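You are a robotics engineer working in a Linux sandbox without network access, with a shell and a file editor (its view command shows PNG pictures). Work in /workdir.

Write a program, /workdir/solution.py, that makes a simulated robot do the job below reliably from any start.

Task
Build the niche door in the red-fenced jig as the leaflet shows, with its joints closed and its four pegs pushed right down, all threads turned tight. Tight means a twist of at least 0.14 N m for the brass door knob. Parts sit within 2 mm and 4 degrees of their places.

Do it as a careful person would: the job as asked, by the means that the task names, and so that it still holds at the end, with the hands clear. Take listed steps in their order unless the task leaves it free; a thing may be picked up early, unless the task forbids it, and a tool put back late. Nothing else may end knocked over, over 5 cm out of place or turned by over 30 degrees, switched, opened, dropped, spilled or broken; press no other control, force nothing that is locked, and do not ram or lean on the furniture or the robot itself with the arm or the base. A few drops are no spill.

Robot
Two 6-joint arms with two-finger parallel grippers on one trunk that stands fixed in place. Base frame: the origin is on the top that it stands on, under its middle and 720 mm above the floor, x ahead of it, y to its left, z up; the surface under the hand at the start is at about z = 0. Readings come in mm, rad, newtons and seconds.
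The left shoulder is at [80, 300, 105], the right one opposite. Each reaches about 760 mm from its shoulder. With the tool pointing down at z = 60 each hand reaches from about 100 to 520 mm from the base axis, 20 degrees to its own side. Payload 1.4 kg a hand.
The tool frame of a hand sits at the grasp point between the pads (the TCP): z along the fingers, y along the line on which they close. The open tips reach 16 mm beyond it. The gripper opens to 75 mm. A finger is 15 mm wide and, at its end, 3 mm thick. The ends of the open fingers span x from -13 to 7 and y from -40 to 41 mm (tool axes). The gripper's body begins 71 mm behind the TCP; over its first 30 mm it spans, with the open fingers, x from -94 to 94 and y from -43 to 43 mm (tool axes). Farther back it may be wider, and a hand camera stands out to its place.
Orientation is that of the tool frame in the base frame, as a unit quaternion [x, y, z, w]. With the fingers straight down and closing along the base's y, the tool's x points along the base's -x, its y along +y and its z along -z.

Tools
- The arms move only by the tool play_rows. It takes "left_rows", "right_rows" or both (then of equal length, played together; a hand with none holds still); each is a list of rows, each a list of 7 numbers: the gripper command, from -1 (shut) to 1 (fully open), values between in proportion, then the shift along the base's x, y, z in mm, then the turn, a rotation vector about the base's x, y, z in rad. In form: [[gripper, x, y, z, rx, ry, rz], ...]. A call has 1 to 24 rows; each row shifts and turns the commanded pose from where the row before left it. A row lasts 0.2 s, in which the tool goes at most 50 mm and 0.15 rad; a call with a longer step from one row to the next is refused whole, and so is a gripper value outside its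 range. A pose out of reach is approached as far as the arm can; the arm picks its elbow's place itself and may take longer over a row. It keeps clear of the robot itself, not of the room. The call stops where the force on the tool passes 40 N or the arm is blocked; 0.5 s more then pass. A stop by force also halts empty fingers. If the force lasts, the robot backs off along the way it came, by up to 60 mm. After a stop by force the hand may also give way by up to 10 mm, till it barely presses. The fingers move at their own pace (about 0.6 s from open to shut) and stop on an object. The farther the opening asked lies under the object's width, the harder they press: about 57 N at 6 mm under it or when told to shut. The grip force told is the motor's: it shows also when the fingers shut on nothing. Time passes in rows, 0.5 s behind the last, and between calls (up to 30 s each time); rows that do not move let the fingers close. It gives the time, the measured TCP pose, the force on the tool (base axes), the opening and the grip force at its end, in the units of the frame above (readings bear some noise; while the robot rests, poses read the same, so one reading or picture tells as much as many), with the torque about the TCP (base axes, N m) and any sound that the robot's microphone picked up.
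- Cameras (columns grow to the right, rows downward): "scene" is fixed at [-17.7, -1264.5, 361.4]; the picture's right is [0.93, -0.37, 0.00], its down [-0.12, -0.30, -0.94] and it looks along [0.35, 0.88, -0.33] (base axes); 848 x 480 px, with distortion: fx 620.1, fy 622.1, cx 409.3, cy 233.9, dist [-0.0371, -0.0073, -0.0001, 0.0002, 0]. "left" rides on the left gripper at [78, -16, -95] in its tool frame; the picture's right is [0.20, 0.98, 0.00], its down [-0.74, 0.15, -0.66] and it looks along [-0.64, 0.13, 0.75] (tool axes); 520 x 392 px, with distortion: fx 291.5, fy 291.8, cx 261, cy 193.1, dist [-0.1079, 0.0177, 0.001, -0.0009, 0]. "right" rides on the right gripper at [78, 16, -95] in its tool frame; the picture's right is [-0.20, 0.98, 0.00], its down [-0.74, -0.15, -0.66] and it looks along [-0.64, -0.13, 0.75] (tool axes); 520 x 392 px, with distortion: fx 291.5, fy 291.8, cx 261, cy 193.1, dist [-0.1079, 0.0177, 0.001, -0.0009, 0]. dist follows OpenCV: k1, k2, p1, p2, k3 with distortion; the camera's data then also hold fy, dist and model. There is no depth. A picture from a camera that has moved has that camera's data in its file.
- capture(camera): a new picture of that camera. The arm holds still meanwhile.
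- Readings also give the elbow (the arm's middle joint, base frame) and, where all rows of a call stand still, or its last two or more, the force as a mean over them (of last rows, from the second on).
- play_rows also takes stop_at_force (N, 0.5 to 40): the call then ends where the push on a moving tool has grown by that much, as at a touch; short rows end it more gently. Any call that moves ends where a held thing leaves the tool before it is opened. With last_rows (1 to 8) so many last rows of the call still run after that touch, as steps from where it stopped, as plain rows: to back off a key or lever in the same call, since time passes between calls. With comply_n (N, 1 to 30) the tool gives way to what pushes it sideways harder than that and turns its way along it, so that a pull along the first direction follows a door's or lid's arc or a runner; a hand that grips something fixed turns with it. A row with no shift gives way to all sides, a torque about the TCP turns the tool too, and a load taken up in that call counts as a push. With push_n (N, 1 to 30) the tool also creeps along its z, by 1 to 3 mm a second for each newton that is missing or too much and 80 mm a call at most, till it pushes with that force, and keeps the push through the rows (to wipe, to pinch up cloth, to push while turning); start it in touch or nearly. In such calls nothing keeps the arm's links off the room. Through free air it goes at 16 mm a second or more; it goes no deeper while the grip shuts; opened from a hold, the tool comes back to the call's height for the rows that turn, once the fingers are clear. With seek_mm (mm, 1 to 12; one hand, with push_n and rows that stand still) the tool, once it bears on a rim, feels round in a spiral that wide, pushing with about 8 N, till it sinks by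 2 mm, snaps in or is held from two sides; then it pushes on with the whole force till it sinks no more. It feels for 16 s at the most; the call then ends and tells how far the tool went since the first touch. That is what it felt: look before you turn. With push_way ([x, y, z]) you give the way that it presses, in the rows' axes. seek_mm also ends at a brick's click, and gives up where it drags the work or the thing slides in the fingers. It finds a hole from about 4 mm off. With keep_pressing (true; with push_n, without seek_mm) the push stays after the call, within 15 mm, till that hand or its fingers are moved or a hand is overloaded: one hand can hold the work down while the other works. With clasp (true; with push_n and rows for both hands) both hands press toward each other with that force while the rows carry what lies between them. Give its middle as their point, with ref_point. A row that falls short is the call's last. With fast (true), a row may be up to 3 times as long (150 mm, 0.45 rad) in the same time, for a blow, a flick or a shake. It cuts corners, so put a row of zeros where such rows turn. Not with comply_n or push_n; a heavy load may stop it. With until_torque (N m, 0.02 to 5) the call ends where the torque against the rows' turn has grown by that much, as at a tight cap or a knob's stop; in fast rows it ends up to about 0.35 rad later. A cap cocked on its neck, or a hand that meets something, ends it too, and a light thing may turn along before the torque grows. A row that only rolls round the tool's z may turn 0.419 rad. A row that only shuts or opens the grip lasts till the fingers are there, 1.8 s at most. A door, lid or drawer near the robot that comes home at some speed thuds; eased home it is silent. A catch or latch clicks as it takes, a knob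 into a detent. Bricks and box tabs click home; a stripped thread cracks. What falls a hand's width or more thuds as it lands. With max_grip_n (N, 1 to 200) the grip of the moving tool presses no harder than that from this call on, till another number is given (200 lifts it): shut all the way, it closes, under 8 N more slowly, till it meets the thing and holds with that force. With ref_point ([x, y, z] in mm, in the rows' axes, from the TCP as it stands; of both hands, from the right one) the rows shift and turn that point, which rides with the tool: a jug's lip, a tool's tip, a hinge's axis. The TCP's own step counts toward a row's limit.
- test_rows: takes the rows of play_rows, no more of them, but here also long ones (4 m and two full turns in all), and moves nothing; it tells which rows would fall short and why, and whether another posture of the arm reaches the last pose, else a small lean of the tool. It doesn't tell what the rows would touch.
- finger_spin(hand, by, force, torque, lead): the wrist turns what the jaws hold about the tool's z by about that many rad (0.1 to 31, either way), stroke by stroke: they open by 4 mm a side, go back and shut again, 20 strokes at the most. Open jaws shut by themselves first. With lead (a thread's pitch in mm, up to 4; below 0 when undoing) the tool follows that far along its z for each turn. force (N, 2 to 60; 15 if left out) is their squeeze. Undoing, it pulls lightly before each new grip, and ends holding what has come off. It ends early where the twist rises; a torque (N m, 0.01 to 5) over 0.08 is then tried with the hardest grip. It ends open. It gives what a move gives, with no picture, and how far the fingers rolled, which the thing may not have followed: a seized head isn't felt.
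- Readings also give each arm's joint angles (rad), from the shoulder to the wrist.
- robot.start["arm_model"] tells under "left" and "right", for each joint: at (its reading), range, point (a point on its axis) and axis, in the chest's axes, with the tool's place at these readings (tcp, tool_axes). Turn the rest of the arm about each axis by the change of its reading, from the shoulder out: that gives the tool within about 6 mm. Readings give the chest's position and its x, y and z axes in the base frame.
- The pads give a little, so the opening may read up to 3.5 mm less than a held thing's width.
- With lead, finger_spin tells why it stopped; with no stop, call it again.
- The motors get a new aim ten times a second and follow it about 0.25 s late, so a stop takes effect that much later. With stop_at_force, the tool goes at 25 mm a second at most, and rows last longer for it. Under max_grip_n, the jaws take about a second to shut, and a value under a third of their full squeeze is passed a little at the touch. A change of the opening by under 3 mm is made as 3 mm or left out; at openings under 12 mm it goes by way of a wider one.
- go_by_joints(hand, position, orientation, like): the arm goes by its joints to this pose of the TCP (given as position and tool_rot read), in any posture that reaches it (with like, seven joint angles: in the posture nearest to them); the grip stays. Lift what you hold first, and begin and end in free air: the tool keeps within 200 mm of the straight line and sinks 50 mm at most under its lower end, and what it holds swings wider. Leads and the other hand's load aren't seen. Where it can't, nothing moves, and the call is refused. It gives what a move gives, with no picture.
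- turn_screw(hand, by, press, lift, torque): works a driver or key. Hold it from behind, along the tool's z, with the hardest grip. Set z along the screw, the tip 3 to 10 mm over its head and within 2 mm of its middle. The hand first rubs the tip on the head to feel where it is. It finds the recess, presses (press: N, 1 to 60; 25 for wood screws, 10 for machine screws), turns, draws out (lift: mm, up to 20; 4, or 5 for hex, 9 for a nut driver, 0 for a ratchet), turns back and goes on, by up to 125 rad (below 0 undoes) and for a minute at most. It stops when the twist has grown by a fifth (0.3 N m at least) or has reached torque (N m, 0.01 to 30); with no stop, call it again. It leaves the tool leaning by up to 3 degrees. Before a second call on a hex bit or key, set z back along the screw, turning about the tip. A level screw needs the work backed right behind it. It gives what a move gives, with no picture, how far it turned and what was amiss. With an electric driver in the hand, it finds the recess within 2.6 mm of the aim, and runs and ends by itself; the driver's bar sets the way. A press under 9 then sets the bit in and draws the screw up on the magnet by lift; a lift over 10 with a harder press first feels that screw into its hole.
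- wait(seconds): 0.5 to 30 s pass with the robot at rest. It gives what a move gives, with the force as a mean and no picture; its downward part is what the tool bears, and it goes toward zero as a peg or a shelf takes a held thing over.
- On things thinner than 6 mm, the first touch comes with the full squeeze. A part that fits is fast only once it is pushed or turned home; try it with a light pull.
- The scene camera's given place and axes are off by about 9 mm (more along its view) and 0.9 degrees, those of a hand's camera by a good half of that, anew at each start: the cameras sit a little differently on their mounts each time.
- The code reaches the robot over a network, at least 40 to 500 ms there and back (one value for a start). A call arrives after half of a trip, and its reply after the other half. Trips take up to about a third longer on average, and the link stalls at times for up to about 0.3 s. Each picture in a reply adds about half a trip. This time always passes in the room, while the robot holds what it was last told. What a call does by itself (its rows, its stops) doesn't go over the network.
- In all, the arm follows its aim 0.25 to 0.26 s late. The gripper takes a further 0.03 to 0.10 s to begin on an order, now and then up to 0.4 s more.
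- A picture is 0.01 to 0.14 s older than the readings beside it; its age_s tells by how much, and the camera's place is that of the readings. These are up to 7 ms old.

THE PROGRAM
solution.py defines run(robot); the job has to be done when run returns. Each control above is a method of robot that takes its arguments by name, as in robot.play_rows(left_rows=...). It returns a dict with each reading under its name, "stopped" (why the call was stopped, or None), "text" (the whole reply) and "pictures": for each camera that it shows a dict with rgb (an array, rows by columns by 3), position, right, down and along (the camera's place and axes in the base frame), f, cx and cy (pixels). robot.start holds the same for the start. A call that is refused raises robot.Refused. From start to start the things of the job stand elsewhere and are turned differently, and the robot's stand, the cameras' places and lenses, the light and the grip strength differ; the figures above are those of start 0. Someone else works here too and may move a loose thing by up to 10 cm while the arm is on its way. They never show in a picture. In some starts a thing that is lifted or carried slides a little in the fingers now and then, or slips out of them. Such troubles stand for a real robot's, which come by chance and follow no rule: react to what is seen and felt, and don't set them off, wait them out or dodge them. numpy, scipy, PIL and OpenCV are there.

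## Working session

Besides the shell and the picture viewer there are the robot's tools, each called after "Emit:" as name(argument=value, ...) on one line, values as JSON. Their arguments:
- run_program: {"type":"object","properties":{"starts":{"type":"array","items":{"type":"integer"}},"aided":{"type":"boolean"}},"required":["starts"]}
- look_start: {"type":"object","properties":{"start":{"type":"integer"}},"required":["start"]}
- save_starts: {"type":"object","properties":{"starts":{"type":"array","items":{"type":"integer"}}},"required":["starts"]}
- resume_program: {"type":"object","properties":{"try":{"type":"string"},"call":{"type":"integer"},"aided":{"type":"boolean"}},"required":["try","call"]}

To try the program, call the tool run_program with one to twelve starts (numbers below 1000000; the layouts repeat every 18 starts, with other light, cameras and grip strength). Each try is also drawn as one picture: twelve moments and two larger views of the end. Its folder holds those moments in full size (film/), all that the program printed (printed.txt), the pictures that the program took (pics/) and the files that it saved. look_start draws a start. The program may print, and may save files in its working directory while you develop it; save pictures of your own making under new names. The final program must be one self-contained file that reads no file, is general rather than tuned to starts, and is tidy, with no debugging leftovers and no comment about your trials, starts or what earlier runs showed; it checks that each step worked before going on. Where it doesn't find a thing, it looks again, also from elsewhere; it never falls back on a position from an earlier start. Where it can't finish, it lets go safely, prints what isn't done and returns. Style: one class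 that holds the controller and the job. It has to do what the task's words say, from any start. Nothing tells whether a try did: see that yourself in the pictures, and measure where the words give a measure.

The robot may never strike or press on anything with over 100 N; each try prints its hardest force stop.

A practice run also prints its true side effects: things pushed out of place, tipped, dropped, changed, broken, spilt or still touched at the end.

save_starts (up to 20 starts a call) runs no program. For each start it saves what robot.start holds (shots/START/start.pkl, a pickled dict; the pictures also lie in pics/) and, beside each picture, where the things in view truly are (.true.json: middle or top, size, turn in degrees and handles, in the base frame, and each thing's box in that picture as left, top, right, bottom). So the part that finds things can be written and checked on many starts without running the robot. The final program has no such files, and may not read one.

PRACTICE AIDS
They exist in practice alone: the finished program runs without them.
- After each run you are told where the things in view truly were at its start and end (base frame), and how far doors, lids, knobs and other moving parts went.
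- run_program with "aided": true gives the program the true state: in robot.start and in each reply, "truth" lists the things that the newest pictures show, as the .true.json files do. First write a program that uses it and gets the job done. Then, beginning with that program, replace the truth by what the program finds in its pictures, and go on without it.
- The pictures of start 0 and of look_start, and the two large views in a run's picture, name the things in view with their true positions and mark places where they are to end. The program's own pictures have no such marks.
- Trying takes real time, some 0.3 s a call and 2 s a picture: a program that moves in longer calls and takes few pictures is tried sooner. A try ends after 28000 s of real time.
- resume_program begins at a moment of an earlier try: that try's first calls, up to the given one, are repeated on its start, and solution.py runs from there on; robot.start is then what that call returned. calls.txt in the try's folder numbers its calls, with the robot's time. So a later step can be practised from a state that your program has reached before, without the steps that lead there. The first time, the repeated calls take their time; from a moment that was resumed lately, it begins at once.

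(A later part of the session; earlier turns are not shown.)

```bash
cd /workdir && sed -n 1,520p solution.py
```

```text
"""Builds the niche door in its jig, guided by the two hand cameras.

Lengths are in mm and poses are 4x4 matrices in the base frame. One Kalman filter holds the arms' errors,
the cameras' mounts and the pose of every part; each picture refines it by fitting the edges of solid models.
"""
from functools import cache
from itertools import islice
from types import SimpleNamespace as Record

import cv2
import numpy as np
from scipy.optimize import least_squares, linprog
from scipy.spatial import ConvexHull
from scipy.spatial.transform import Rotation

HANDS = ("left", "right")
UP = np.array([0.0, 0.0, 1.0])


# ---------------------------------------------------------------- poses

def unit(v):
    return v / (np.linalg.norm(v, axis=-1, keepdims=True) + 1e-12)


def size(v):
    return np.linalg.norm(v, axis=-1)


def pose(position=(0, 0, 0), turn=(0, 0, 0)):
    """Poses from positions and rotation vectors."""
    position, turn = np.broadcast_arrays(np.asarray(position, float), np.asarray(turn, float))
    out = np.zeros(position.shape[:-1] + (4, 4))
    out[..., :3, :3] = Rotation.from_rotvec(turn.reshape(-1, 3).copy()).as_matrix().reshape(out[..., :3, :3].shape)
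    out[..., :3, 3] = position
    out[..., 3, 3] = 1
    return out


def frame(position, axes):
    return pose(position, Rotation.from_matrix(np.transpose(axes)).as_rotvec())


def flat(x=0.0, y=0.0, z=0.0, yaw=0.0):
    """Level poses; yaw in degrees."""
    x, y, z, yaw = np.broadcast_arrays(x, y, z, yaw)
    return pose(np.stack([x, y, z], -1), np.radians(yaw)[..., None] * UP)


def about(axis, degrees):
    return pose(turn=np.radians(np.asarray(degrees, float))[..., None] * np.eye(3)[axis])


def pointing(x, y, z, yaw=0.0, pitch=0.0, roll=0.0):
    """Tool poses: fingers down, the camera facing along yaw, the tips swung forward by pitch."""
    return flat(x, y, z, yaw) @ about(0, roll) @ about(1, 180.0 - np.asarray(pitch))


def inv(T):
    return np.linalg.inv(T)


def carry(T, points):
    return np.asarray(points, float) @ np.swapaxes(T[..., :3, :3], -1, -2) + T[..., None, :3, 3]


def spot(T, point):
    return T[..., :3, :3] @ np.asarray(point, float) + T[..., :3, 3]


def moved(T, step):
    """T shifted by step[:3] and turned about its own origin by step[3:], in base axes."""
    step = np.asarray(step, float)
    out = pose(turn=step[..., 3:] if step.shape[-1] == 6 else np.zeros_like(step)) @ T
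    out[..., :3, 3] = T[..., :3, 3] + step[..., :3]
    return out


def between(A, B):
    """The step that moves A to B."""
    turn = B[..., :3, :3] @ np.swapaxes(A[..., :3, :3], -1, -2)
    turn = Rotation.from_matrix(turn.reshape(-1, 3, 3)).as_rotvec().reshape(turn.shape[:-1])
    return np.concatenate([B[..., :3, 3] - A[..., :3, 3], turn], -1)


def rigid_link(lever):
    """How a small step of a body moves a frame that is fixed to it at the end of a lever."""
    link = np.eye(6)
    link[:3, 3:] = np.cross(lever, np.eye(3))
    return link


def heading(T):
    return np.degrees(np.arctan2(T[..., 1, 0], T[..., 0, 0]))


def wrap(degrees):
    return (degrees + 180) % 360 - 180


def spread(shift, turn):
    """Six standard deviations from mm and degrees."""
    return np.r_[np.broadcast_to(shift, 3), np.radians(np.broadcast_to(turn, 3))]


def combinations(*values):
    return [v.ravel() for v in np.meshgrid(*values, indexing="ij")]


def among(record, records):
    return any(record is other for other in records)


# ---------------------------------------------------------------- arms

JOINTS = [0, 1, 3, 4, 5, 6]
# An arm's errors: joint offsets, joint flex per N m, base shift and tilt, and the slack of the present posture.
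ERROR_MEAN = np.r_[np.zeros(6), 0, 1e-3, 7e-4, 0.0115, 0.005, 0, np.zeros(12)]
SLACK = spread(0.5, 0.14)
STIFFNESS = np.array([80e3, 80e3, 80e3, 11e3, 11e3, 10e3])
ERROR_SPREAD = np.r_[np.radians([0.7, 0.9, 0.9, 2.2, 1.2, 2.2]), 0, 3e-4, 5e-4, 2e-3, 2e-3, 0,
                     spread((9, 4, 3), 0.7), SLACK]


def arm_geometry(model, chest):
    points = carry(chest, np.array(model["point"])[JOINTS])
    axes = unit(np.array(model["axis"])[JOINTS]) @ chest[:3, :3].T
    tool = chest @ frame(model["tcp"], model["tool_axes"])
    wrist = points[5] + axes[5] * ((points[4] - points[5]) @ axes[5])
    arm = Record(at=np.array(model["at"])[JOINTS], limits=np.array(model["range"])[JOINTS], points=points, axes=axes,
                 tool=tool, wrist=spot(inv(tool), wrist), shoulder=size((points[1] - points[0])[:2]),
                 links=size(np.diff([*points[1:4], wrist], axis=0)), base=points[0] * [1, 1, 0],
                 masses=[(1, points[1:3].mean(0), 1.4), (2, points[2:4].mean(0), 1.0), (3, points[3:5].mean(0), 0.45),
                         (4, points[5], 0.4), (5, spot(tool, (-44, 0, -90)), 0.7)])
    arm.zero = link_angles(arm, tool)
    arm.signs = np.sign(link_angles(arm, forward(arm, arm.at + 0.05)[-1]) - arm.zero)
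    arm.limits[2, 0] = arm.at[2] - arm.zero[2] + 0.3
    return arm


def forward(arm, q):
    """How each of the six links has moved at joint angles q, followed by the tool's pose."""
    chain, T = [], np.eye(4)
    for i in range(6):
        turn = pose(turn=(q[..., i, None] - arm.at[i]) * arm.axes[i])
        turn[..., :3, 3] = arm.points[i] - turn[..., :3, :3] @ arm.points[i]
        T = T @ turn
        chain.append(T)
    return chain + [T @ arm.tool]


def link_angles(arm, T):
    """Closed-form posture for tool poses, elbow up; the elbow is straight where they are out of reach."""
    wrist = spot(T, arm.wrist) - arm.base - arm.points[1, 2] * UP
    out = unit(wrist * [1, 1, 0])
    side, z = np.cross(UP, out), T[..., :3, 2]
    lean = np.arctan2((z * out).sum(-1), -z[..., 2])
    r = size(wrist[..., :2]) - arm.shoulder - arm.links[2] * np.sin(lean)
    h = wrist[..., 2] + arm.links[2] * np.cos(lean)
    a, b = arm.links[:2]
    elbow = np.arccos(np.clip((r * r + h * h - a * a - b * b) / (2 * a * b), -1, 1))
    upper = np.arctan2(r, h) - np.arctan2(b * np.sin(elbow), a + b * np.cos(elbow))
    back = unit(np.cross(side, z))
    roll = np.arctan2((T[..., :3, 1] * back).sum(-1), (T[..., :3, 0] * back).sum(-1))
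    return np.stack([np.arctan2(out[..., 1], out[..., 0]), upper, elbow, np.pi - lean - upper - elbow,
                     np.arcsin(np.clip((z * side).sum(-1), -1, 1)), roll], -1)


def inverse(arm, T):
    return arm.at + arm.signs * (link_angles(arm, T) - arm.zero)


def joint_errors(arm, q, error):
    chain, torque = forward(arm, q), np.zeros(np.shape(q))
    for j in range(1, 5):
        for link, centre, mass in arm.masses[j - 1:]:
            lever = (spot(chain[link], centre) - spot(chain[j], arm.points[j])) / 1000
            torque[..., j] += (np.cross(lever, -9.81 * mass * UP) * (chain[j][..., :3, :3] @ arm.axes[j])).sum(-1)
    return error[..., :6] + error[..., 6:12] * torque


def base_error(arm, error):
    return pose(arm.points[0] + error[..., 12:15], error[..., 15:18]) @ pose(-arm.points[0])


def true_tool(arm, error):
    """Where the tool really is at the arm's present readings."""
    bent = forward(arm, arm.q + joint_errors(arm, arm.q, error))[-1]
    T = moved(arm.read, between(forward(arm, arm.q)[-1], bent))
    return moved(base_error(arm, error) @ T, error[..., 18:])


def posture(arm, T):
    """The joint readings at which the tool really is at T."""
    q = inverse(arm, inv(base_error(arm, arm.error)) @ moved(T, -arm.error[18:]))
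    return q - joint_errors(arm, q, arm.error)


def within_limits(arm, q, T):
    """The posture q for a tool pose T, or else the nearest that the joints allow: the tool tilts rather than shifts."""
    low, high = arm.limits.T + [[0.03], [-0.03]]
    if ((low < q) & (q < high)).all():
        return q
    wanted = inv(base_error(arm, arm.error)) @ moved(T, -arm.error[18:])
    return least_squares(lambda q: between(forward(arm, q + joint_errors(arm, q, arm.error))[-1], wanted) / spread(1, 3),
                         np.clip(q, low + 0.01, high - 0.01), bounds=(low, high), max_nfev=20).x


def strain(arm, q, force):
    """How far the soft joints must be commanded beyond q for the fingertips to press with a force."""
    tips = spot(forward(arm, q[:, None] + 1e-5 * np.eye(7, 6))[-1], (0, 0, 9))
    return (tips[:, :6] - tips[:, 6:]) / 1e-5 @ force / STIFFNESS


def leeway(arm, T):
    """How far, in rad, the joints stay from their limits with the tool at T."""
    q = inverse(arm, inv(base_error(arm, arm.error)) @ T) - arm.error[:6]
    return np.minimum(q - arm.limits[:, 0], arm.limits[:, 1] - q).min(-1)


# ---------------------------------------------------------------- solid models

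TABLE, PLATE, FENCE, PINE, OAK, WALNUT, BRASS, HOLE, STEEL, PAPER, GROOVE, BEAD = range(12)
COLOURS = np.array([(105, 126, 147), (82, 85, 88), (175, 65, 50), (230, 200, 145), (205, 155, 92), (125, 75, 50),
                    (125, 92, 25), (70, 52, 30), (170, 170, 170), (240, 238, 230), (120, 88, 50),
                    (170, 122, 72)], float)
PLATE_TOP, RACK_TOP, RACK_DEPTH = 12.0, 17.7, 11.7


def box(x, y, z):
    return np.stack(combinations(x, y, z), 1).astype(float)


def lathe(profile, x=0.0, y=0.0, sides=16):
    angles = np.arange(sides) * 2 * np.pi / sides
    return np.array([(x + r * np.cos(a), y + r * np.sin(a), z) for r, z in profile for a in angles])


def holes(x, y, z, radius=5.1):
    return [(lathe([(radius, z - 0.5), (radius, z + 0.02)], side * x, y, 12), HOLE) for side in (-1, 1)]


def make_shape(solids, gap=3.0):
    """A model from convex solids (corners, material), with sample points along all of their edges."""
    pieces, samples = [], []
    for corners, material in solids:
        hull = ConvexHull(corners)
        faces = hull.equations
        distinct = [i for i in range(len(faces)) if not (faces[:i, :3] @ faces[i, :3] > 1 - 1e-7).any()]
        centre = (corners.min(0) + corners.max(0)) / 2
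        pieces.append(Record(corners=corners, faces=faces[distinct], material=material, centre=centre,
                             radius=size(corners - centre).max()))
        for i, neighbours in enumerate(hull.neighbors):
            for k, j in enumerate(neighbours):
                a, b = corners[np.delete(hull.simplices[i], k)]
                if j > i and faces[i, :3] @ faces[j, :3] < 1 - 1e-7 and size(b - a) > 0.8:
                    count = max(1, int(size(b - a) / gap))
                    samples += [(a + (b - a) * t, unit(b - a), faces[i, :3], faces[j, :3], [material] * 3)
                                for t in (np.arange(count) + 0.5) / count]
    samples = np.array(samples)
    buried = [(samples[:, 0] @ piece.faces[:, :3].T + piece.faces[:, 3]).max(1) < -0.01 for piece in pieces]
    points, tangents, face_a, face_b, materials = np.swapaxes(samples[~np.any(buried, axis=0)], 0, 1)
    return Record(solids=pieces, points=points, tangents=tangents, face_a=face_a, face_b=face_b,
                  thin=materials[:, 0] == BEAD)


def jig_shape():
    outline = [(126.1, 23.7), (141.9, 23.7), (141.9, -157.4), (131.1, -157.4), (126.1, -142.4)]
    fences = [np.array([(side * x, y, z) for x, y in outline for z in (PLATE_TOP, 18.6)]) for side in (-1, 1)]
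    fences.append(box((-141.9, 141.9), (22.75, 44), (PLATE_TOP, 18.6)))
    plates = [box((-144.5, 144.5), (-286.4, 51.7), (0, PLATE_TOP)), box((82, 118), (87.3, 278.8), (0, RACK_TOP))]
    return make_shape([(c, PLATE) for c in plates] + [(c, FENCE) for c in fences], 4.0)


def stile_shape(studded):
    solids = [(box((-125, 125), (-22.5, 22.5), (0, 19)), PINE)] + holes(103, 6.5, 19)
    if studded:
        solids += [(box(side * np.array([87.7, 119.3]), (22, 22.52), (5.7, 13.3)), GROOVE) for side in (-1, 1)]
        return make_shape(solids + [(lathe([(3, 19), (3, 30)], sides=10), STEEL)])
    return make_shape(solids + [(box((-119.3, 119.3), (22, 22.52), (5.7, 13.3)), GROOVE)])


def rail_shape():
    return make_shape([(box((-75.2, 75.2), (-22.5, 22.5), (0, 19)), PINE),
                       (box((-107, 107), (-16.6, 14.6), (6, 13)), PINE),
                       (box((-75.1, 75.1), (22, 22.52), (5.7, 13.3)), GROOVE)] + holes(91.3, -1, 13, 5.25))


def slat_shape():
    body = np.vstack([box((-79.7, 79.7), (-27.5, 22.1), (0, 14.5)), box((-79.7, 79.7), (-26, 20.6), (16,))])
    tongue = np.vstack([box((-85.5, 85.5), (-21.5, 25.4), (6, 13)), box((-85.5, 85.5), (27.4,), (8, 11))])
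    beads = [(box((-79, 79), (y - 0.55, y + 0.55), (15.5, 16.02)), BEAD) for y in (9.0, 15.15)]
    return make_shape([(body, OAK), (tongue, OAK), (box((-79.6, 79.6), (-27.52, -27), (0, 13.3)), GROOVE)] + beads)


def leaflet_shape():
    """The leaning board, in slices so that it also serves as an obstacle; its foot runs along y."""
    slices = [box((0, 3), (-210, 210), (low, low + 26)) for low in np.arange(10) * 26]
    return make_shape([(corners + corners[:, 2:] * [0.578, 0, 0] + 5.1 * UP, PAPER) for corners in slices], 8.0)


SHAPES = {
    "jig": jig_shape(), "grooved stile": stile_shape(False), "studded stile": stile_shape(True),
    "rail": rail_shape(), "slat": slat_shape(), "leaflet": leaflet_shape(),
    "peg": make_shape([(lathe([(3.7, 0), (5, 1.3), (5, 34.7), (3.7, 36)]), WALNUT)], 2.0),
    "knob": make_shape([(lathe([(10, 0), (10, 1.2), (6, 5)], sides=24), BRASS), (lathe([(6, 4), (6, 10)]), BRASS),
                        (lathe([(6, 9), (15, 17.7), (15, 24), (12, 26.3), (7, 27.6), (2, 28)], sides=24), BRASS)], 2.0),
}

# Cross-sections of a finger: (x, z) of its back and of its front edge, and its thickness.
FINGER_SECTIONS = [((-8.5, 12), (6.5, 16), 2), ((-18, 0), (7, 0), 4.5), ((-29, -15), (7.4, -15), 6.9),
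                   ((-56, -52), (8, -52), 22), ((-61, -68), (7, -68), 23.5)]


def finger_sections(opening):
    return [[np.array([(x, side * (opening / 2 + y), z) for x, z in (back, front) for y in (0, thick)])
             for back, front, thick in FINGER_SECTIONS] for side in (-1, 1)]


def finger_outline(opening):
    """The open fingers' silhouette as the hand camera sees it, dark against the background."""
    lines = [((6.4, 1.68, 15.8), (7.4, 6.61, -15.4), 14, 1), ((7.4, 6.61, -15.4), (8.3, 20.15, -49.9), 20, 1),
             ((-7.75, -0.31, 11.8), (-44.1, 0.56, -36.3), 24, -1), ((6.4, 1.68, 15.8), (2.15, 0, 14.7), 1, -1)]
    rows = []
    for side in (-1, 1):
        for a, b, count, sign in lines:
            a, b = (np.array([a, b]) + [0, opening / 2, 0]) * [1, side, 1]
            rows += [(a + (b - a) * t, unit(b - a), np.full(3, -50.0 * side * sign))
                     for t in (np.arange(count) + 1) / (count + 1)]
    points, tangents, contrast = np.swapaxes(rows, 0, 1)
    return Record(solids=[], points=points, tangents=tangents, contrast=contrast, thin=np.zeros(len(points)))


def hand_points(opening):
    """Points on the fingers and, with a margin, on the gripper's body and its camera, in the tool frame."""
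    sections = [s for finger in finger_sections(opening) for s in finger]
    body = [box((-100, -80, -62, -44, 6), np.linspace(-47, 47, 7), (-66,)), box((-100,), (-47, 0, 47), (-115,))]
    camera = [box((x,), np.linspace(-36, 36, 5), (z,)) for x, z in ((45, -90), (78, -76), (98, -92), (90, -115))]
    return np.vstack(sections + body + camera)


def nominal_mount(hand):
    side = 1 if hand == "left" else -1
    return frame((77.6, -16.3 * side, -94.3), [(0.2027 * side, 0.9792, 0), (-0.7375, 0.153 * side, -0.6576),
                                               (-0.6435, 0.133 * side, 0.7534)])


# ---------------------------------------------------------------- edge fitting

def pixels(lens, xy):
    """Pixel positions of normalised image points."""
    x, y = xy[..., 0], xy[..., 1]
    k1, k2, p1, p2 = lens["dist"][:4]
    r = x * x + y * y
    gain = 1 + r * (k1 + r * k2)
    return np.stack([lens["f"] * (x * gain + 2 * p1 * x * y + p2 * (r + 2 * x * x)) + lens["cx"],
                     lens["fy"] * (y * gain + p1 * (r + 2 * y * y) + 2 * p2 * x * y) + lens["cy"]], -1)


def sample(image, uv, outside=0):
    uv = uv.astype(np.float32)
    return cv2.remap(image, uv[..., 0], uv[..., 1], cv2.INTER_LINEAR, borderValue=outside)


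def unmasked(lens, mount, opening):
    """1 where a hand camera looks past its own gripper."""
    mask = np.zeros(lens["rgb"].shape[:2], np.uint8)
    hulls = [box((-61, 8), np.array([-1, 1]) * max(31 + opening / 2, 51), (-100, -62))]
    hulls += [np.vstack(pair) for finger in finger_sections(opening) for pair in zip(finger, finger[1:])]
    for corners in hulls:
        seen = carry(inv(mount), corners)
        xy = seen[:, :2] / seen[:, 2:]
        xy = xy[ConvexHull(xy).vertices]
        xy = np.vstack([np.linspace(a, b, 6) for a, b in zip(xy, np.roll(xy, -1, 0))])
        cv2.fillPoly(mask, [np.round(pixels(lens, np.clip(xy, -1.2, 1.2))).astype(np.int32)], 1)
    return 1 - cv2.dilate(mask, cv2.getStructuringElement(cv2.MORPH_ELLIPSE, (5, 5))).astype(np.float32)


def cast(origin, rays, scene):
    """Distance and expected colour of what each ray hits in a scene of (shape, pose) on the table."""
    distance = np.where(rays[:, 2] < -1e-3, -origin[2] / np.minimum(rays[:, 2], -1e-3), 1e6)
    material, facing_up = np.full(len(rays), TABLE), np.ones(len(rays))
    for shape, T in scene:
        start, local = (origin - T[:3, 3]) @ T[:3, :3], rays @ T[:3, :3]
        for solid in shape.solids:
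            away = solid.centre - start
            along = local @ away
            near = np.flatnonzero((away @ away - along ** 2 < solid.radius ** 2) & (along - solid.radius < distance))
            if not len(near):
                continue
            slope = local[near] @ solid.faces[:, :3].T + 1e-12
            crossing = -(solid.faces[:, :3] @ start + solid.faces[:, 3]) / slope
            entries = np.where(slope < 0, crossing, -1e9)
            entry = entries.max(1)
            hit = (entry < np.where(slope > 0, crossing, 1e9).min(1)) & (entry > 0) & (entry < distance[near])
            distance[near[hit]], material[near[hit]] = entry[hit], solid.material
            facing_up[near[hit]] = solid.faces[entries.argmax(1)[hit], :3] @ T[2, :3]
    return distance, COLOURS[material] * (0.62 + 0.38 * np.clip(facing_up, 0, 1))[:, None]


def image_edges(camera, points, tangents):
    """Depth, normalised image point and image normal of edge points."""
    seen, along = (points - camera[:3, 3]) @ camera[:3, :3], tangents @ camera[:3, :3]
    depth = np.maximum(seen[:, 2:], 1.0)
    xy = seen[:, :2] / depth
    return depth, xy, unit((along[:, :2] - xy * along[:, 2:])[:, ::-1] * [-1, 1])


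def visible_edges(view, camera, shape, T, scene):
    """Indices of a shape's edge points that should show, and the step in colour expected across each."""
    if not shape.solids:
        return np.arange(len(shape.points)), shape.contrast
    origin, points = camera[:3, 3], carry(T, shape.points)
    toward = (origin - points) @ T[:3, :3]
    a, b = (shape.face_a * toward).sum(1), (shape.face_b * toward).sum(1)
    sharp = (a * b < 0) | ((a > 0) & (b > 0) & ((shape.face_a * shape.face_b).sum(1) < 0.55))
    depth, xy, normals = image_edges(camera, points, shape.tangents @ T[:3, :3].T)
    free = sample(view.free, pixels(view.lens, np.clip(xy, -2, 2))[None])[0] > 0.99
    shown = np.flatnonzero(sharp & free & (depth[:, 0] > 30) & (size(xy) < 1.35))
    beside = xy[shown] + np.array([-1.6, -0.15, 0.15, 1.6])[:, None, None] * normals[shown] / view.lens["f"]
    beside = beside.reshape(-1, 2)
    distance, colour = cast(origin, unit(np.c_[beside, np.ones(len(beside))]) @ camera[:3, :3].T, scene)
    distance, colour = distance.reshape(4, -1), colour.reshape(4, -1, 3)
    step = colour[2] - colour[1]
    keep = (unit(colour[3] - colour[0]) * unit(step)).sum(1) > 0.9
    keep |= shape.thin[shown] & (depth[shown, 0] < 450)
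    keep &= (np.abs(distance[1:3].min(0) - size(points[shown] - origin)) < 2) & (size(step) > 15)
    # Where both sides show their different hues, their real brightness counts, shadows and all.
    if len(shown):
        seen = sample(view.image, pixels(view.lens, xy[shown] + np.array([-4, 4])[:, None, None] * normals[shown] / view.lens["f"]))
        hues = unit(colour[1:3])
        lit = ((unit(seen) * hues).sum(2).min(0) > 0.988) & (hues.prod(0).sum(1) < 0.975)
        step[lit] = (seen[1] - seen[0])[lit]
    # An outline that is darker than its background is told from its shadow by hue more than by brightness.
    inward = np.where(distance[1] > distance[2], 1.0, -1.0)[:, None]
    background = unit(np.where(inward > 0, colour[1], colour[2]))
    step -= 0.6 * inward * background * np.minimum((inward * step * background).sum(1, keepdims=True), 0)
    return shown[keep], step[keep]


def match_edges(view, xy, normals, contrast, reach):
    """Searches each normal for the expected step in colour; gives the points found and their weights."""
    steps = np.arange(-np.ceil(reach.max()) - 3, np.ceil(reach.max()) + 3.1, 0.5)
    uv = pixels(view.lens, xy[:, None] + steps[:, None] * normals[:, None] / view.lens["f"])
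    profile = np.einsum("nsc,nc->ns", sample(view.image, uv), unit(contrast))
    slope = (profile[:, 4:] + profile[:, 3:-1] - profile[:, 1:-3] - profile[:, :-4]) / 2
    free = sample(view.free, uv) > 0.99
    steps, share = steps[2:-2], slope / size(contrast)[:, None]
    peak = free[:, 4:] & free[:, :-4] & (slope > 4) & (share > 0.12)
    peak[:, 1:-1] &= (slope[:, 1:-1] >= slope[:, 2:]) & (slope[:, 1:-1] > slope[:, :-2])
    peak[:, [0, -1]] = False
    score = peak * np.minimum(share, 0.7) * np.exp(-0.5 * (1.5 * steps / reach[:, None]) ** 2)
    rows, best = np.arange(len(xy)), np.clip(score.argmax(1), 1, len(steps) - 2)
    a, b, c = (slope[rows, best + k] for k in (-1, 0, 1))
    found = score[rows, best] > 1e-3
    offset = found * (steps[best] + 0.25 * (a - c) / np.minimum(a - 2 * b + c, -1e-6))
    return xy + normals * offset[:, None] / view.lens["f"], found * np.clip(b / 40, 0, 1)


def linearise(view, poses, owner, points, tangents):
    """Image points and normals of edge points, and how they move, in pixels, with the camera and the bodies."""
    camera, turns = poses[0], poses[owner, :3, :3]
    levers = np.einsum("nij,nj->ni", turns, points)
    points = levers + poses[owner, :3, 3]
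    depth, xy, normals = image_edges(camera, points, np.einsum("nij,nj->ni", turns, tangents))
    slope = (np.c_[normals, -(normals * xy).sum(1)] * view.lens["f"] / depth) @ camera[:3, :3].T
    jacobian = np.zeros((len(points), len(poses), 6))
    jacobian[:, 0] = -np.c_[slope, np.cross(points - camera[:3, 3], slope)]
    jacobian[np.arange(len(points)), owner] = np.c_[slope, np.cross(levers, slope)]
    return xy, normals, jacobian.reshape(len(points), -1)


def fit_edges(view, poses, shapes, scenery, prior, start, narrow):
    """Fits the camera (poses[0]) and the shapes (the other poses) to a picture, under a Gaussian prior.

    A narrow fit keeps to the edges next to its start, so that a bolder line close by cannot draw it off.
    """
    step, eye, widest = start, np.eye(len(prior)), 2 if narrow else np.inf
    for limit in (30, 22, 15, 10, 6, 4, 2.5, 2):
        if limit > 1.6 * widest + 2.5:
            continue
        now = moved(poses, step.reshape(-1, 6))
        scene = list(zip(shapes, now[1:])) + scenery
        shown = [visible_edges(view, now[0], shape, T, scene) for shape, T in zip(shapes, now[1:])]
        shown, contrast = zip(*shown)
        owner = np.concatenate([np.full(len(index), k + 1) for k, index in enumerate(shown)])
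        if len(owner) < 8:
            return None
        points, tangents, thin = (np.concatenate([vars(shape)[name][index] for shape, index in zip(shapes, shown)])
                                  for name in ("points", "tangents", "thin"))
        xy, normals, jacobian = linearise(view, now, owner, points, tangents)
        doubt = 3 * np.sqrt(((jacobian @ prior) * jacobian).sum(1))
        widest, reach = doubt.max(), np.clip(doubt, 2, limit)
        targets, weights = match_edges(view, xy, normals, np.vstack(contrast), reach)
        # Blur widens a thin line.
        targets -= normals * (0.6 * thin * np.sign(np.vstack(contrast).sum(1)) / view.lens["f"])[:, None]
        scale = np.maximum(0.4, reach / 5)
        for _ in range(3):
            xy, normals, jacobian = linearise(view, moved(poses, step.reshape(-1, 6)), owner, points, tangents)
            miss = ((xy - targets) * normals).sum(1) * view.lens["f"]
            trust = weights / (scale ** 2 + miss ** 2) / 4
            information = jacobian.T @ (jacobian * trust[:, None])
            pull = np.linalg.solve(eye + information @ prior, information @ step - jacobian.T @ (trust * miss))
            step = prior @ pull
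    miss /= np.maximum(1, 0.6 * size(jacobian[:, :3]))
    good, axis = (weights > 0) & (np.abs(miss) < 1), np.abs(tangents).argmax(1)
    counts, shares = np.bincount(owner, minlength=len(poses))[1:], np.zeros(len(shapes))
    for k in np.flatnonzero(counts):
        own = owner == k + 1
        crosswise = own & (axis != np.bincount(axis[own]).argmax())
        shares[k] = min(good[own].mean(), good[crosswise].mean() + 0.15 if crosswise.sum() >= 8 else 1)
    return Record(poses=moved(poses, step.reshape(-1, 6)), pull=pull, counts=counts, shares=shares, xy=xy, good=good,
                  support=(2 * good * np.exp(-1.5 * miss ** 2) - 1).sum() - pull @ step / 2, surprise=pull @ step,
                  gain=np.linalg.solve(eye + information @ prior, information))


# ---------------------------------------------------------------- first guesses

MAP_ORIGIN, MAP_CELL, MAP_SIZE = np.array([-150.0, -1100.0]), 2.0, (525, 1100)
CELL, UNSEEN = 4.0, -99.0
```

```bash
cd /workdir && sed -n 520,900p solution.py
```

```text
CELL, UNSEEN = 4.0, -99.0
GROUND = np.stack(np.meshgrid(np.arange(20, 780, CELL), np.arange(-1020, 1020, CELL), indexing="ij"), -1)
# Things as seen from above, in layers: a colour, the heights at which it shows, and its outline as boxes.
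FOOTPRINTS = {
    "jig": [("wood", (19, 29), [(-125, 125, -22.5, 22.5)]),
            ("red", (18,), [(-142, 142, 23, 44), (-146, -122, -157, 23), (122, 146, -157, 23)])],
    "leaflet": [("white", (5,), [(0, 14, -210, 210)])],
    "studded stile": [("wood", (5, 17), [(-125, 125, -22.5, 22.5)])],
    "rail": [("wood", (7, 14), [(-75, 75, -22.5, 22.5), (-107, 107, -15.5, 15.5)])],
    "slat": [("wood", (5, 14), [(-83, 83, -27, 27)])],
}
BOARDS, ROUND = ("studded stile", "rail", "slat"), ("peg", "knob")
# The ways in which a part can rest on level ground: upright, on its side, on its head.
ATTITUDES = {"peg": np.array([np.eye(4), pose((-18, 0, 5)) @ about(1, 90)]),
             "knob": np.array([np.eye(4), pose((-19, 0, 9.6)) @ about(1, 74), pose(28 * UP) @ about(1, 180)])}


def balanced(rgb):
    """A hand camera's picture without its colour cast, judged by the grey body of the gripper."""
    grey = rgb[-45:-5, 215:305].mean((0, 1)) + 3
    return (rgb * (grey.mean() / grey) ** 0.65).astype(np.float32)


def colour_masks(image):
    logs = np.log(cv2.GaussianBlur(image, (0, 0), 0.8) + 3)
    warm, red, light = logs[..., 0] - logs[..., 2], logs[..., 0] - logs[..., 1], np.exp(logs.mean(-1))
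    return {"red": red > 0.45, "wood": (warm > 0.16) & (red < 0.45),
            "white": (np.abs(warm - 0.03) < 0.19) & (light > 140),
            "walnut": (warm > 0.1) & (red > 0.4 * warm) & (red < 0.45) & (light < 105),
            "brass": (warm > 0.6) & (red < 0.27 * warm)}


def project(lens, camera, points):
    """Pixel positions of points; far outside the picture where the camera cannot see them."""
    seen = (points - camera[:3, 3]) @ camera[:3, :3]
    xy = seen[..., :2] / np.maximum(seen[..., 2:], 1.0)
    return np.where(size(xy)[..., None] < 1.4, pixels(lens, np.clip(xy, -2, 2)), UNSEEN)


def sight_lines(lens, camera, uv):
    matrix = np.array([[lens["f"], 0, lens["cx"]], [0, lens["fy"], lens["cy"]], [0, 0, 1]])
    xy = cv2.undistortPoints(np.array(uv, float)[:, None], matrix, np.array(lens["dist"], float))[:, 0]
    return unit(np.c_[xy, np.ones(len(xy))]) @ camera[:3, :3].T


@cache
def template(kind, layer, yaw):
    """Weights that reward a layer's colour inside its outline and any other colour just around it."""
    boxes = FOOTPRINTS[kind][layer][2]
    half = int(size(np.abs(boxes).max(0)[[1, 2]]) / CELL) + 5
    cells = np.stack(np.meshgrid(*[np.arange(-half, half + 1) * CELL] * 2, indexing="ij"), -1)
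    x, y = np.moveaxis(cells @ flat(yaw=yaw)[:2, :2], -1, 0)
    away = np.min([np.max([x0 - x, x - x1, y0 - y, y - y1], axis=0) for x0, x1, y0, y1 in boxes], axis=0)
    inside, around = away < -1, (away > 1) & (away < 13) & ((kind != "leaflet") | (x < 0) | (np.abs(y) > 210))
    return (inside / inside.sum() - around / around.sum()).astype(np.float32)


def height_at(heights, points):
    cells = np.clip(((points[..., :2] - MAP_ORIGIN) / MAP_CELL + 0.5).astype(int), 0, np.array(MAP_SIZE) - 1)
    return heights[cells[..., 0], cells[..., 1]]


def resting_poses(kind, T, heights):
    """A board at T: level on the table or the plate, and also propped on whatever else lies under it."""
    corners = SHAPES[kind].solids[0].corners
    under = np.stack(combinations(*np.linspace(corners.min(0) + 4, corners.max(0) - 4, 25).T[:2]), 1)
    levels = height_at(heights, carry(T, np.insert(under, 2, 0, 1)))
    slope_x, slope_y, level = linprog([0, 0, 1], -np.insert(under, 2, 1, 1), -levels, bounds=(None, None)).x
    poses = [moved(T, PLATE_TOP * (np.median(levels) >= PLATE_TOP) * UP)]
    return poses + [T @ pose(level * UP, np.arctan([slope_y, -slope_x, 0]))] * int(abs(level - poses[0][2, 3]) > 1)


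def footprint_guesses(view, kind, heights):
    """Poses at which a thing's footprint matches the unexplained colours of a view."""
    plans, ground = [], np.minimum(height_at(heights, GROUND), PLATE_TOP * (kind in BOARDS))
    for colour, levels, _ in FOOTPRINTS[kind]:
        signs = np.where(view.masks[colour], 1, -1).astype(np.float32) * view.unexplained
        plans.append(np.min([sample(signs, project(view.lens, view.camera, np.dstack([GROUND, ground + z])))
                             for z in levels], axis=0) * (size(GROUND - view.camera[:2, 3]) < 720))
    marked = np.argwhere(plans[-1] > 0.5)
    if len(marked) < 100:
        return
    crop = tuple(slice(max(low - 40, 0), high + 40) for low, high in zip(marked.min(0), marked.max(0)))
    yaws = range(0, 180 if kind in BOARDS else 360, 4)
    scores = np.mean([[cv2.filter2D(plan[crop], -1, template(kind, layer, yaw), borderType=cv2.BORDER_CONSTANT)
                       for yaw in yaws] for layer, plan in enumerate(plans)], axis=0)
    best = scores.max(0)
    for _ in range(4 if kind in BOARDS else 1):
        i, j = np.unravel_index(best.argmax(), best.shape)
        if best[i, j] > (0.35 if kind == "jig" else 0.9):
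            T = flat(*GROUND[crop][i, j], 0, yaws[scores[:, i, j].argmax()])
            poses = [P @ flat(yaw=yaw) for P in resting_poses(kind, T, heights) for yaw in (0, 180)] if kind in BOARDS else [T]
            yield Record(kind=kind, view=view, score=best[i, j], centre=spot(poses[-1], 10 * UP), poses=poses)
            best[(np.abs((GROUND[crop] - T[:2, 3]) @ T[:2, :2]) < (130, 35)).all(-1)] = 0


def blob_guesses(view, kind, heights):
    """Poses at which a peg or the knob, standing or lying, would explain a blob of its colour."""
    mask = view.masks["walnut" if kind == "peg" else "wood"] & (view.unexplained > 0.5)
    _, labels, stats, centres = cv2.connectedComponentsWithStats(mask.astype(np.uint8))
    origin = view.camera[:3, 3]
    for label in np.flatnonzero(stats[1:, 4] > 20) + 1:
        blob = labels == label
        along = cv2.PCACompute(np.argwhere(blob)[:, ::-1].astype(float), None)[1][0]
        rays = sight_lines(view.lens, view.camera, centres[label] + np.outer([0, 1], along))
        ray, (dx, dy, _) = rays[0], np.diff(rays / rays[:, 2:], axis=0)[0]
        area = stats[label, 4] * ((origin[2] - 15) / ray[2] / view.lens["f"]) ** 2 * (ray @ view.camera[:3, 2]) ** 3
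        fitting = 70 < area < 600 if kind == "peg" else 350 < area < 1300 and view.masks["brass"][blob].mean() > 0.25
        if ray[2] > -0.3 or not fitting:
            continue
        wide, narrow = (cv2.dilate(blob.astype(np.uint8), np.ones((width, width))) for width in (9, 5))
        alone = (view.unexplained * ~view.masks["wood"])[wide > narrow].mean()
        yaws = np.degrees(np.arctan2(dy, dx)) + np.arange(0, 360, 45 if kind == "knob" else 360)
        poses = []
        for level in (0, PLATE_TOP, 16, RACK_TOP, 19, 28, 31):
            for rest in (*ATTITUDES[kind][::2], *flat(yaw=yaws) @ ATTITUDES[kind][1]):
                middle, sunk = spot(rest, 18 * UP), RACK_DEPTH * (level == RACK_TOP and rest[2, 2] > 0.9)
                centre = origin + ray * (level + middle[2] - sunk / 2 - origin[2]) / ray[2]
                if abs(height_at(heights, centre) - level) < 0.5 and (np.abs(centre[:2] - (400, 0)) < (380, 980)).all():
                    poses.append(pose(centre - middle - sunk / 2 * UP) @ rest)
        if poses and alone > 0.3:
            yield Record(kind=kind, view=view, score=alone - ray[2], centre=spot(poses[0], 18 * UP), poses=poses)


def fallen_guess(views, part, heights, random):
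    """Poses around where a part was lost at which it would cover the most of its colour, also on top of other things."""
    kind, count = part.kind, 40000 if part.kind == "peg" else 8000
    x, y = (part.last[:2, 3] + 45 * random.normal(size=(count, 2))).T
    yaws = random.uniform(0, 360, count) if kind in ROUND else heading(part.last) + 18 * random.normal(size=count)
    attitudes = ATTITUDES.get(kind, np.eye(4)[None])
    classes = random.integers(len(attitudes), size=count)
    tries = flat(x, y, 0, yaws) @ attitudes[classes]
    points = carry(tries, np.array([0.85, 0.15]) @ random.choice(part.shape.points, (60, 2)))
    levels = np.quantile(height_at(heights, points), 0.7, axis=1, method="nearest")
    tries[:, 2, 3] += levels
    points[..., 2] += levels[:, None]
    scores = -size(tries[:, :2, 3] - part.last[:2, 3]) / 2000
    for view in views:
        own = view.masks[{"peg": "walnut", "knob": "brass"}.get(kind, "wood")]
        signs = np.where(own, view.vacant if kind in ROUND else view.unexplained, -0.3 if kind in ROUND else -1) * view.free
        shown = project(view.lens, view.camera, points).reshape(count // 100, -1, 2)
        scores += sample(signs.astype(np.float32), shown).reshape(count, -1).mean(1) / len(views)
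    poses, centre = [], points[scores.argmax()].mean(0)
    for _ in range(20):
        best = scores.argmax()
        T = tries[best]
        poses.append(T if kind in ROUND else resting_poses(kind, flat(x[best], y[best], 0, yaws[best]), heights)[-1])
        scores[(classes == classes[best]) & (np.abs(points - points[best]).max((1, 2)) < 12)] = -np.inf
    return Record(kind=kind, view=None, score=9 * (kind in ROUND), centre=centre, poses=poses)


# ---------------------------------------------------------------- the job

WIDTHS = {"rail": 45.0, "studded stile": 45.0, "slat": 55.0, "peg": 10.0, "knob": 30.0}
TIP_HEIGHTS = {"rail": 8.7, "studded stile": 4.0, "slat": 3.0, "peg": 22.0, "knob": 9.0}
GRIP_SPANS = {"rail": 70.0, "studded stile": 90.0, "slat": 60.0}
# How much of its way a board is pushed, when the fingers have no more room beside it.
PUSHED = {"rail": 13.0, "studded stile": 15.0, "slat": 20.0}
# Where the fingertips find a hold for dragging a board: in a peg's hole, or else on its top.
DRAG_SPOTS = {"rail": (91.3, -1, 13), "studded stile": (103, 6.5, 19), "slat": (68, -6, 16)}
GRIP_ROOM = 20.0
LIGHT_GRIP, TURNING_GRIP = 8.0, 20.0
SNUG, TIGHT = 0.14, 0.45
SHUT = -0.97
REGRIP_COST = 4.5
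# Where the cameras look from, about each arm's base: radius, height, pitch, and bearings toward the arm's own side.
RINGS = [(220, 180, 8, (87, 52, 17, -17, -52)), (280, 200, 17, (-65, -35, 0, 35, 70, 100)),
         (170, 140, 0, (100, 70, 35, 0, -35, -70))]
STILE_PLACES = {"grooved stile": flat(yaw=180), "studded stile": flat(0, -195)}
RESTING = spread((1.5, 1.5, 0.1), (0.05, 0.05, 1.0))


def mouth_of(board, place):
    """How far from its place a board first meets what it slides into."""
    return -200.2 - place[1, 3] if board.kind == "slat" else -32.0


def doubt_of(kind, T, mm):
    """The spread of a resting pose T known to about so many mm; a board may be propped up, a peg sunk in a hole or leaning."""
    if kind in ROUND:
        raised = T[2, 3] > PLATE_TOP + 1 and T[2, 2] > 0.9
        tilt = 5 if raised and kind == "peg" and 18 < T[2, 3] < 30 else 0.05
        return spread((mm, mm, 2.5 if raised else 0.1), (tilt, tilt, 2 * min(mm, 6)))
    propped = kind in BOARDS and min(abs(T[2, 3]), abs(T[2, 3] - PLATE_TOP)) + 100 * size(T[2, :2]) > 1.5
    tilt = 1.5 if propped else 0.05
    return spread((mm, mm, 2 * tilt), (tilt, tilt, min(mm, 6) / 2))


def width_in(grip, kind):
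    """How wide a part is between the fingers, at a tool pose in its frame."""
    return 36.0 if kind == "peg" and abs(grip[2, 1]) > 0.7 else WIDTHS[kind]


def tip_depth(pitch):
    """How far the fingertips lie below the TCP."""
    cos, sin = np.cos(np.radians(pitch)), np.sin(np.radians(pitch))
    return np.maximum(15.8 * cos + 6.4 * sin, 11.8 * cos - 8.5 * sin)


def grip_poses(x, yaw, pitch, height):
    """Tool poses with the pads over x and the fingertips at a height."""
    poses = pointing(x, 0, 0, yaw, pitch) @ pose((0, 0, -9))
    poses[:, 2, 3] = height + tip_depth(pitch)
    return poses


class DoorBuilder:
    """Holds the estimate of the scene, the arms' controller and the steps of the job."""

    def __init__(self, robot):
        self.robot, self.reading = robot, robot.start
        self.random = np.random.default_rng(0)
        self.covariance, self.arms, self.bodies = np.zeros((0, 0)), {}, []
        chest = frame(robot.start["chest position"], robot.start["chest axes"])
        for hand in HANDS:
            arm = self.arms[hand] = arm_geometry(robot.start["arm_model"][hand], chest)
            arm.error, arm.slot = ERROR_MEAN.copy(), self.allot(ERROR_SPREAD)
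            arm.grip, arm.read, arm.aim, arm.anchored, arm.balked = 1.0, arm.tool, None, 0, []
            arm.camera = self.new_body("camera", nominal_mount(hand), spread((5.5, 3, 5), 0.7), hand)
            self.take_reading(hand, robot.start)
        self.jig, self.grooved, self.studded, self.knob, self.leaflet = (
            self.new_body(kind) for kind in ("jig", "grooved stile", "studded stile", "knob", "leaflet"))
        self.rails, self.slats, self.pegs = (
            [self.new_body(kind) for _ in range(count)] for kind, count in (("rail", 2), ("slat", 3), ("peg", 4)))
        self.trial, self.table_span, self.steps = self.new_body("trial"), None, self.leaflet_steps()
        self.troubles = (RuntimeError, robot.Refused)

    # ---- the estimate

    def allot(self, deviations):
        used = len(self.covariance)
        self.covariance = np.pad(self.covariance, (0, len(deviations)))
        self.covariance[used:, used:] = np.diag(deviations ** 2)
        return np.arange(used, len(self.covariance))

    def new_body(self, kind, T=None, deviations=np.zeros(6), holder=None):
        """A body's T is its pose in its holder's tool frame, else in the base frame; None until it is found."""
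        self.bodies.append(Record(kind=kind, shape=SHAPES.get(kind), T=T, holder=holder, slot=self.allot(deviations),
                                  fitted=False, last=None))
        return self.bodies[-1]

    def assume(self, body, T, deviations, holder=None):
        body.T, body.holder = T, holder
        self.covariance[body.slot] = self.covariance[:, body.slot] = 0
        self.loosen(body.slot, deviations)

    def loosen(self, slot, deviations):
        self.covariance[slot, slot] += deviations ** 2

    def loosen_together(self, bodies, deviations):
        """Allows for bodies having shifted and turned as one."""
        centre = np.mean([body.T[:3, 3] for body in bodies], axis=0)
        slots = np.concatenate([body.slot for body in bodies])
        links = np.vstack([rigid_link(body.T[:3, 3] - centre) for body in bodies]) * deviations
        self.covariance[np.ix_(slots, slots)] += links @ links.T

    def attach(self, body, T, base, deviations):
        """Assumes a body at T that shares the uncertainty of the base that it sits in."""
        link, body.T, body.holder = rigid_link(T[:3, 3] - base.T[:3, 3]), T, None
        self.covariance[body.slot] = link @ self.covariance[base.slot]
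        self.covariance[:, body.slot] = self.covariance[:, base.slot] @ link.T
        self.loosen(body.slot, deviations)

    def take_reading(self, hand, reading):
        """Moves an arm's estimate to a reading; what was known of its slack fades with the distance."""
        arm = self.arms[hand]
        read = pose(reading[hand + "_position"], Rotation.from_quat(reading[hand + "_tool_rot"]).as_rotvec())
        step, slack = between(arm.read, read), arm.slot[18:]
        kept = np.exp(-(size(step[:3]) + 200 * size(step[3:])) / 60)
        arm.error[18:] *= kept
        self.covariance[slack] *= kept
        self.covariance[:, slack] *= kept
        self.loosen(arm.slot, np.r_[0.01 * ERROR_SPREAD[:18], SLACK] * np.sqrt(1 - kept ** 2))
        arm.read, arm.q = read, np.array(reading[hand + "_joint angles"])[JOINTS]
        arm.opening, arm.force = reading[hand + "_grip_width"], np.array(reading[hand + "_ft_force"])
        arm.torque = np.array(reading[hand + "_torque"])

    def tool(self, hand):
        return true_tool(self.arms[hand], self.arms[hand].error)

    def where(self, body):
        return body.T if body.holder is None else self.tool(body.holder) @ body.T

    def known(self):
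        return [body for body in self.bodies if body.T is not None and body.shape and body.shape.solids]

    def held(self, hand):
        return next((body for body in self.known() if body.holder == hand), None)

    def sensitivity(self, body):
        """How a body's pose in the base frame depends on the filter's state."""
        rows = np.zeros((6, len(self.covariance)))
        rows[:, body.slot] = np.eye(6)
        if body.holder:
            arm, tool = self.arms[body.holder], self.tool(body.holder)
            nudged = true_tool(arm, arm.error + 1e-5 * np.eye(len(arm.error))) @ body.T
            rows[:, arm.slot] = between(tool @ body.T, nudged).T / 1e-5
            rows[:, body.slot] = np.kron(np.eye(2), tool[:3, :3])
        return rows

    def fit(self, view, bodies, starts=1, guess=None):
        """The best fit of these bodies to a view, from one or several starts; the first may be guessed to lie elsewhere."""
        members = [self.arms[view.hand].camera] + bodies
        poses = np.array([self.where(body) for body in members])
        rows = np.vstack([self.sensitivity(body) for body in members])
        prior = rows @ self.covariance @ rows.T + np.diag(np.tile(spread(0.1, 0.04), len(members)) ** 2)
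        scenery = [(body.shape, self.where(body)) for body in self.known() if not among(body, bodies)]
        best = None
        for attempt in range(starts):
            narrow = attempt == starts - 1 > 0 and guess is None
            start = np.linalg.cholesky(prior) @ self.random.normal(size=len(prior)) * (attempt > 0 and not narrow)
            if guess is not None:
                seen = np.eye(6, len(prior), 6)
                seen[:, :6] = -rigid_link(poses[1, :3, 3] - poses[0, :3, 3])
                miss = between(poses[1], guess) - seen @ start
                start += prior @ seen.T @ np.linalg.solve(seen @ prior @ seen.T + np.diag(spread(4, 2) ** 2), miss)
            fit = fit_edges(view, poses, [body.shape for body in bodies], scenery, prior, start, narrow)
            if fit:
                fit.rows, fit.bodies = rows, bodies
                best = fit if best is None or fit.support > best.support else best
                if (best.shares >= 0.75)[best.counts > 0].all():
                    break
        return best

    def accept(self, fit):
        link = self.covariance @ fit.rows.T
        change = link @ fit.pull
        self.covariance -= link @ fit.gain @ link.T
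        self.covariance = (self.covariance + self.covariance.T) / 2
        for arm in self.arms.values():
            arm.error += change[arm.slot]
        for body in self.bodies:
            if body.T is not None:
                body.T = moved(body.T, change[body.slot])

    def make_view(self, hand, picture, reading):
        free = unmasked(picture, self.arms[hand].camera.T, reading[hand + "_grip_width"])
        image = balanced(picture["rgb"])
        return Record(hand=hand, lens=picture, reading=reading, image=image, masks=colour_masks(image), free=free)

    def calibrate_mount(self, hand, picture):
        """Finds where the camera sits on the hand from the outline of the open fingers."""
        fingers = self.new_body("fingers", np.eye(4), holder=hand)
        fingers.shape = finger_outline(self.arms[hand].opening)
        view = self.make_view(hand, picture, self.reading)
        view.free[:] = 1
        fit = self.fit(view, [fingers], starts=12)
        if fit and fit.shares[0] > 0.6:
            self.accept(fit)
            return True
        return False

    def study(self, view, starts=1):
        """Refines the estimate with a view; gives the bodies that it confirms."""
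        self.take_reading(view.hand, view.reading)
        camera = self.where(self.arms[view.hand].camera)
        scene = [(body.shape, self.where(body)) for body in self.known()]
        bodies = [body for body, (shape, T) in zip(self.known(), scene)
                  if len(visible_edges(view, camera, shape, T, scene)[0]) >= (8 if body.holder else 12)]
        while bodies:
            fit = self.fit(view, bodies, starts)
            if fit is None:
                break
            if fit.shares.min() >= 0.5:
                self.accept(fit)
                return bodies
            bodies = [body for body, share in zip(bodies, fit.shares) if share >= 0.5 or share > fit.shares.min() + 0.2]
        return []

    def capture(self, hand):
        return self.make_view(hand, self.robot.capture(camera=hand)["pictures"][hand], self.reading)

    def look(self, hand, part=None, starts=1):
        """Takes a picture and learns from it; tells whether it confirms the part."""
        return among(part, self.study(self.capture(hand), starts))

    # ---- room to move

    def heights(self, without=None, margin=4.0):
        """A map of how high things stand on the table, widened by a margin."""
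        heights = np.zeros(MAP_SIZE, np.float32)
```

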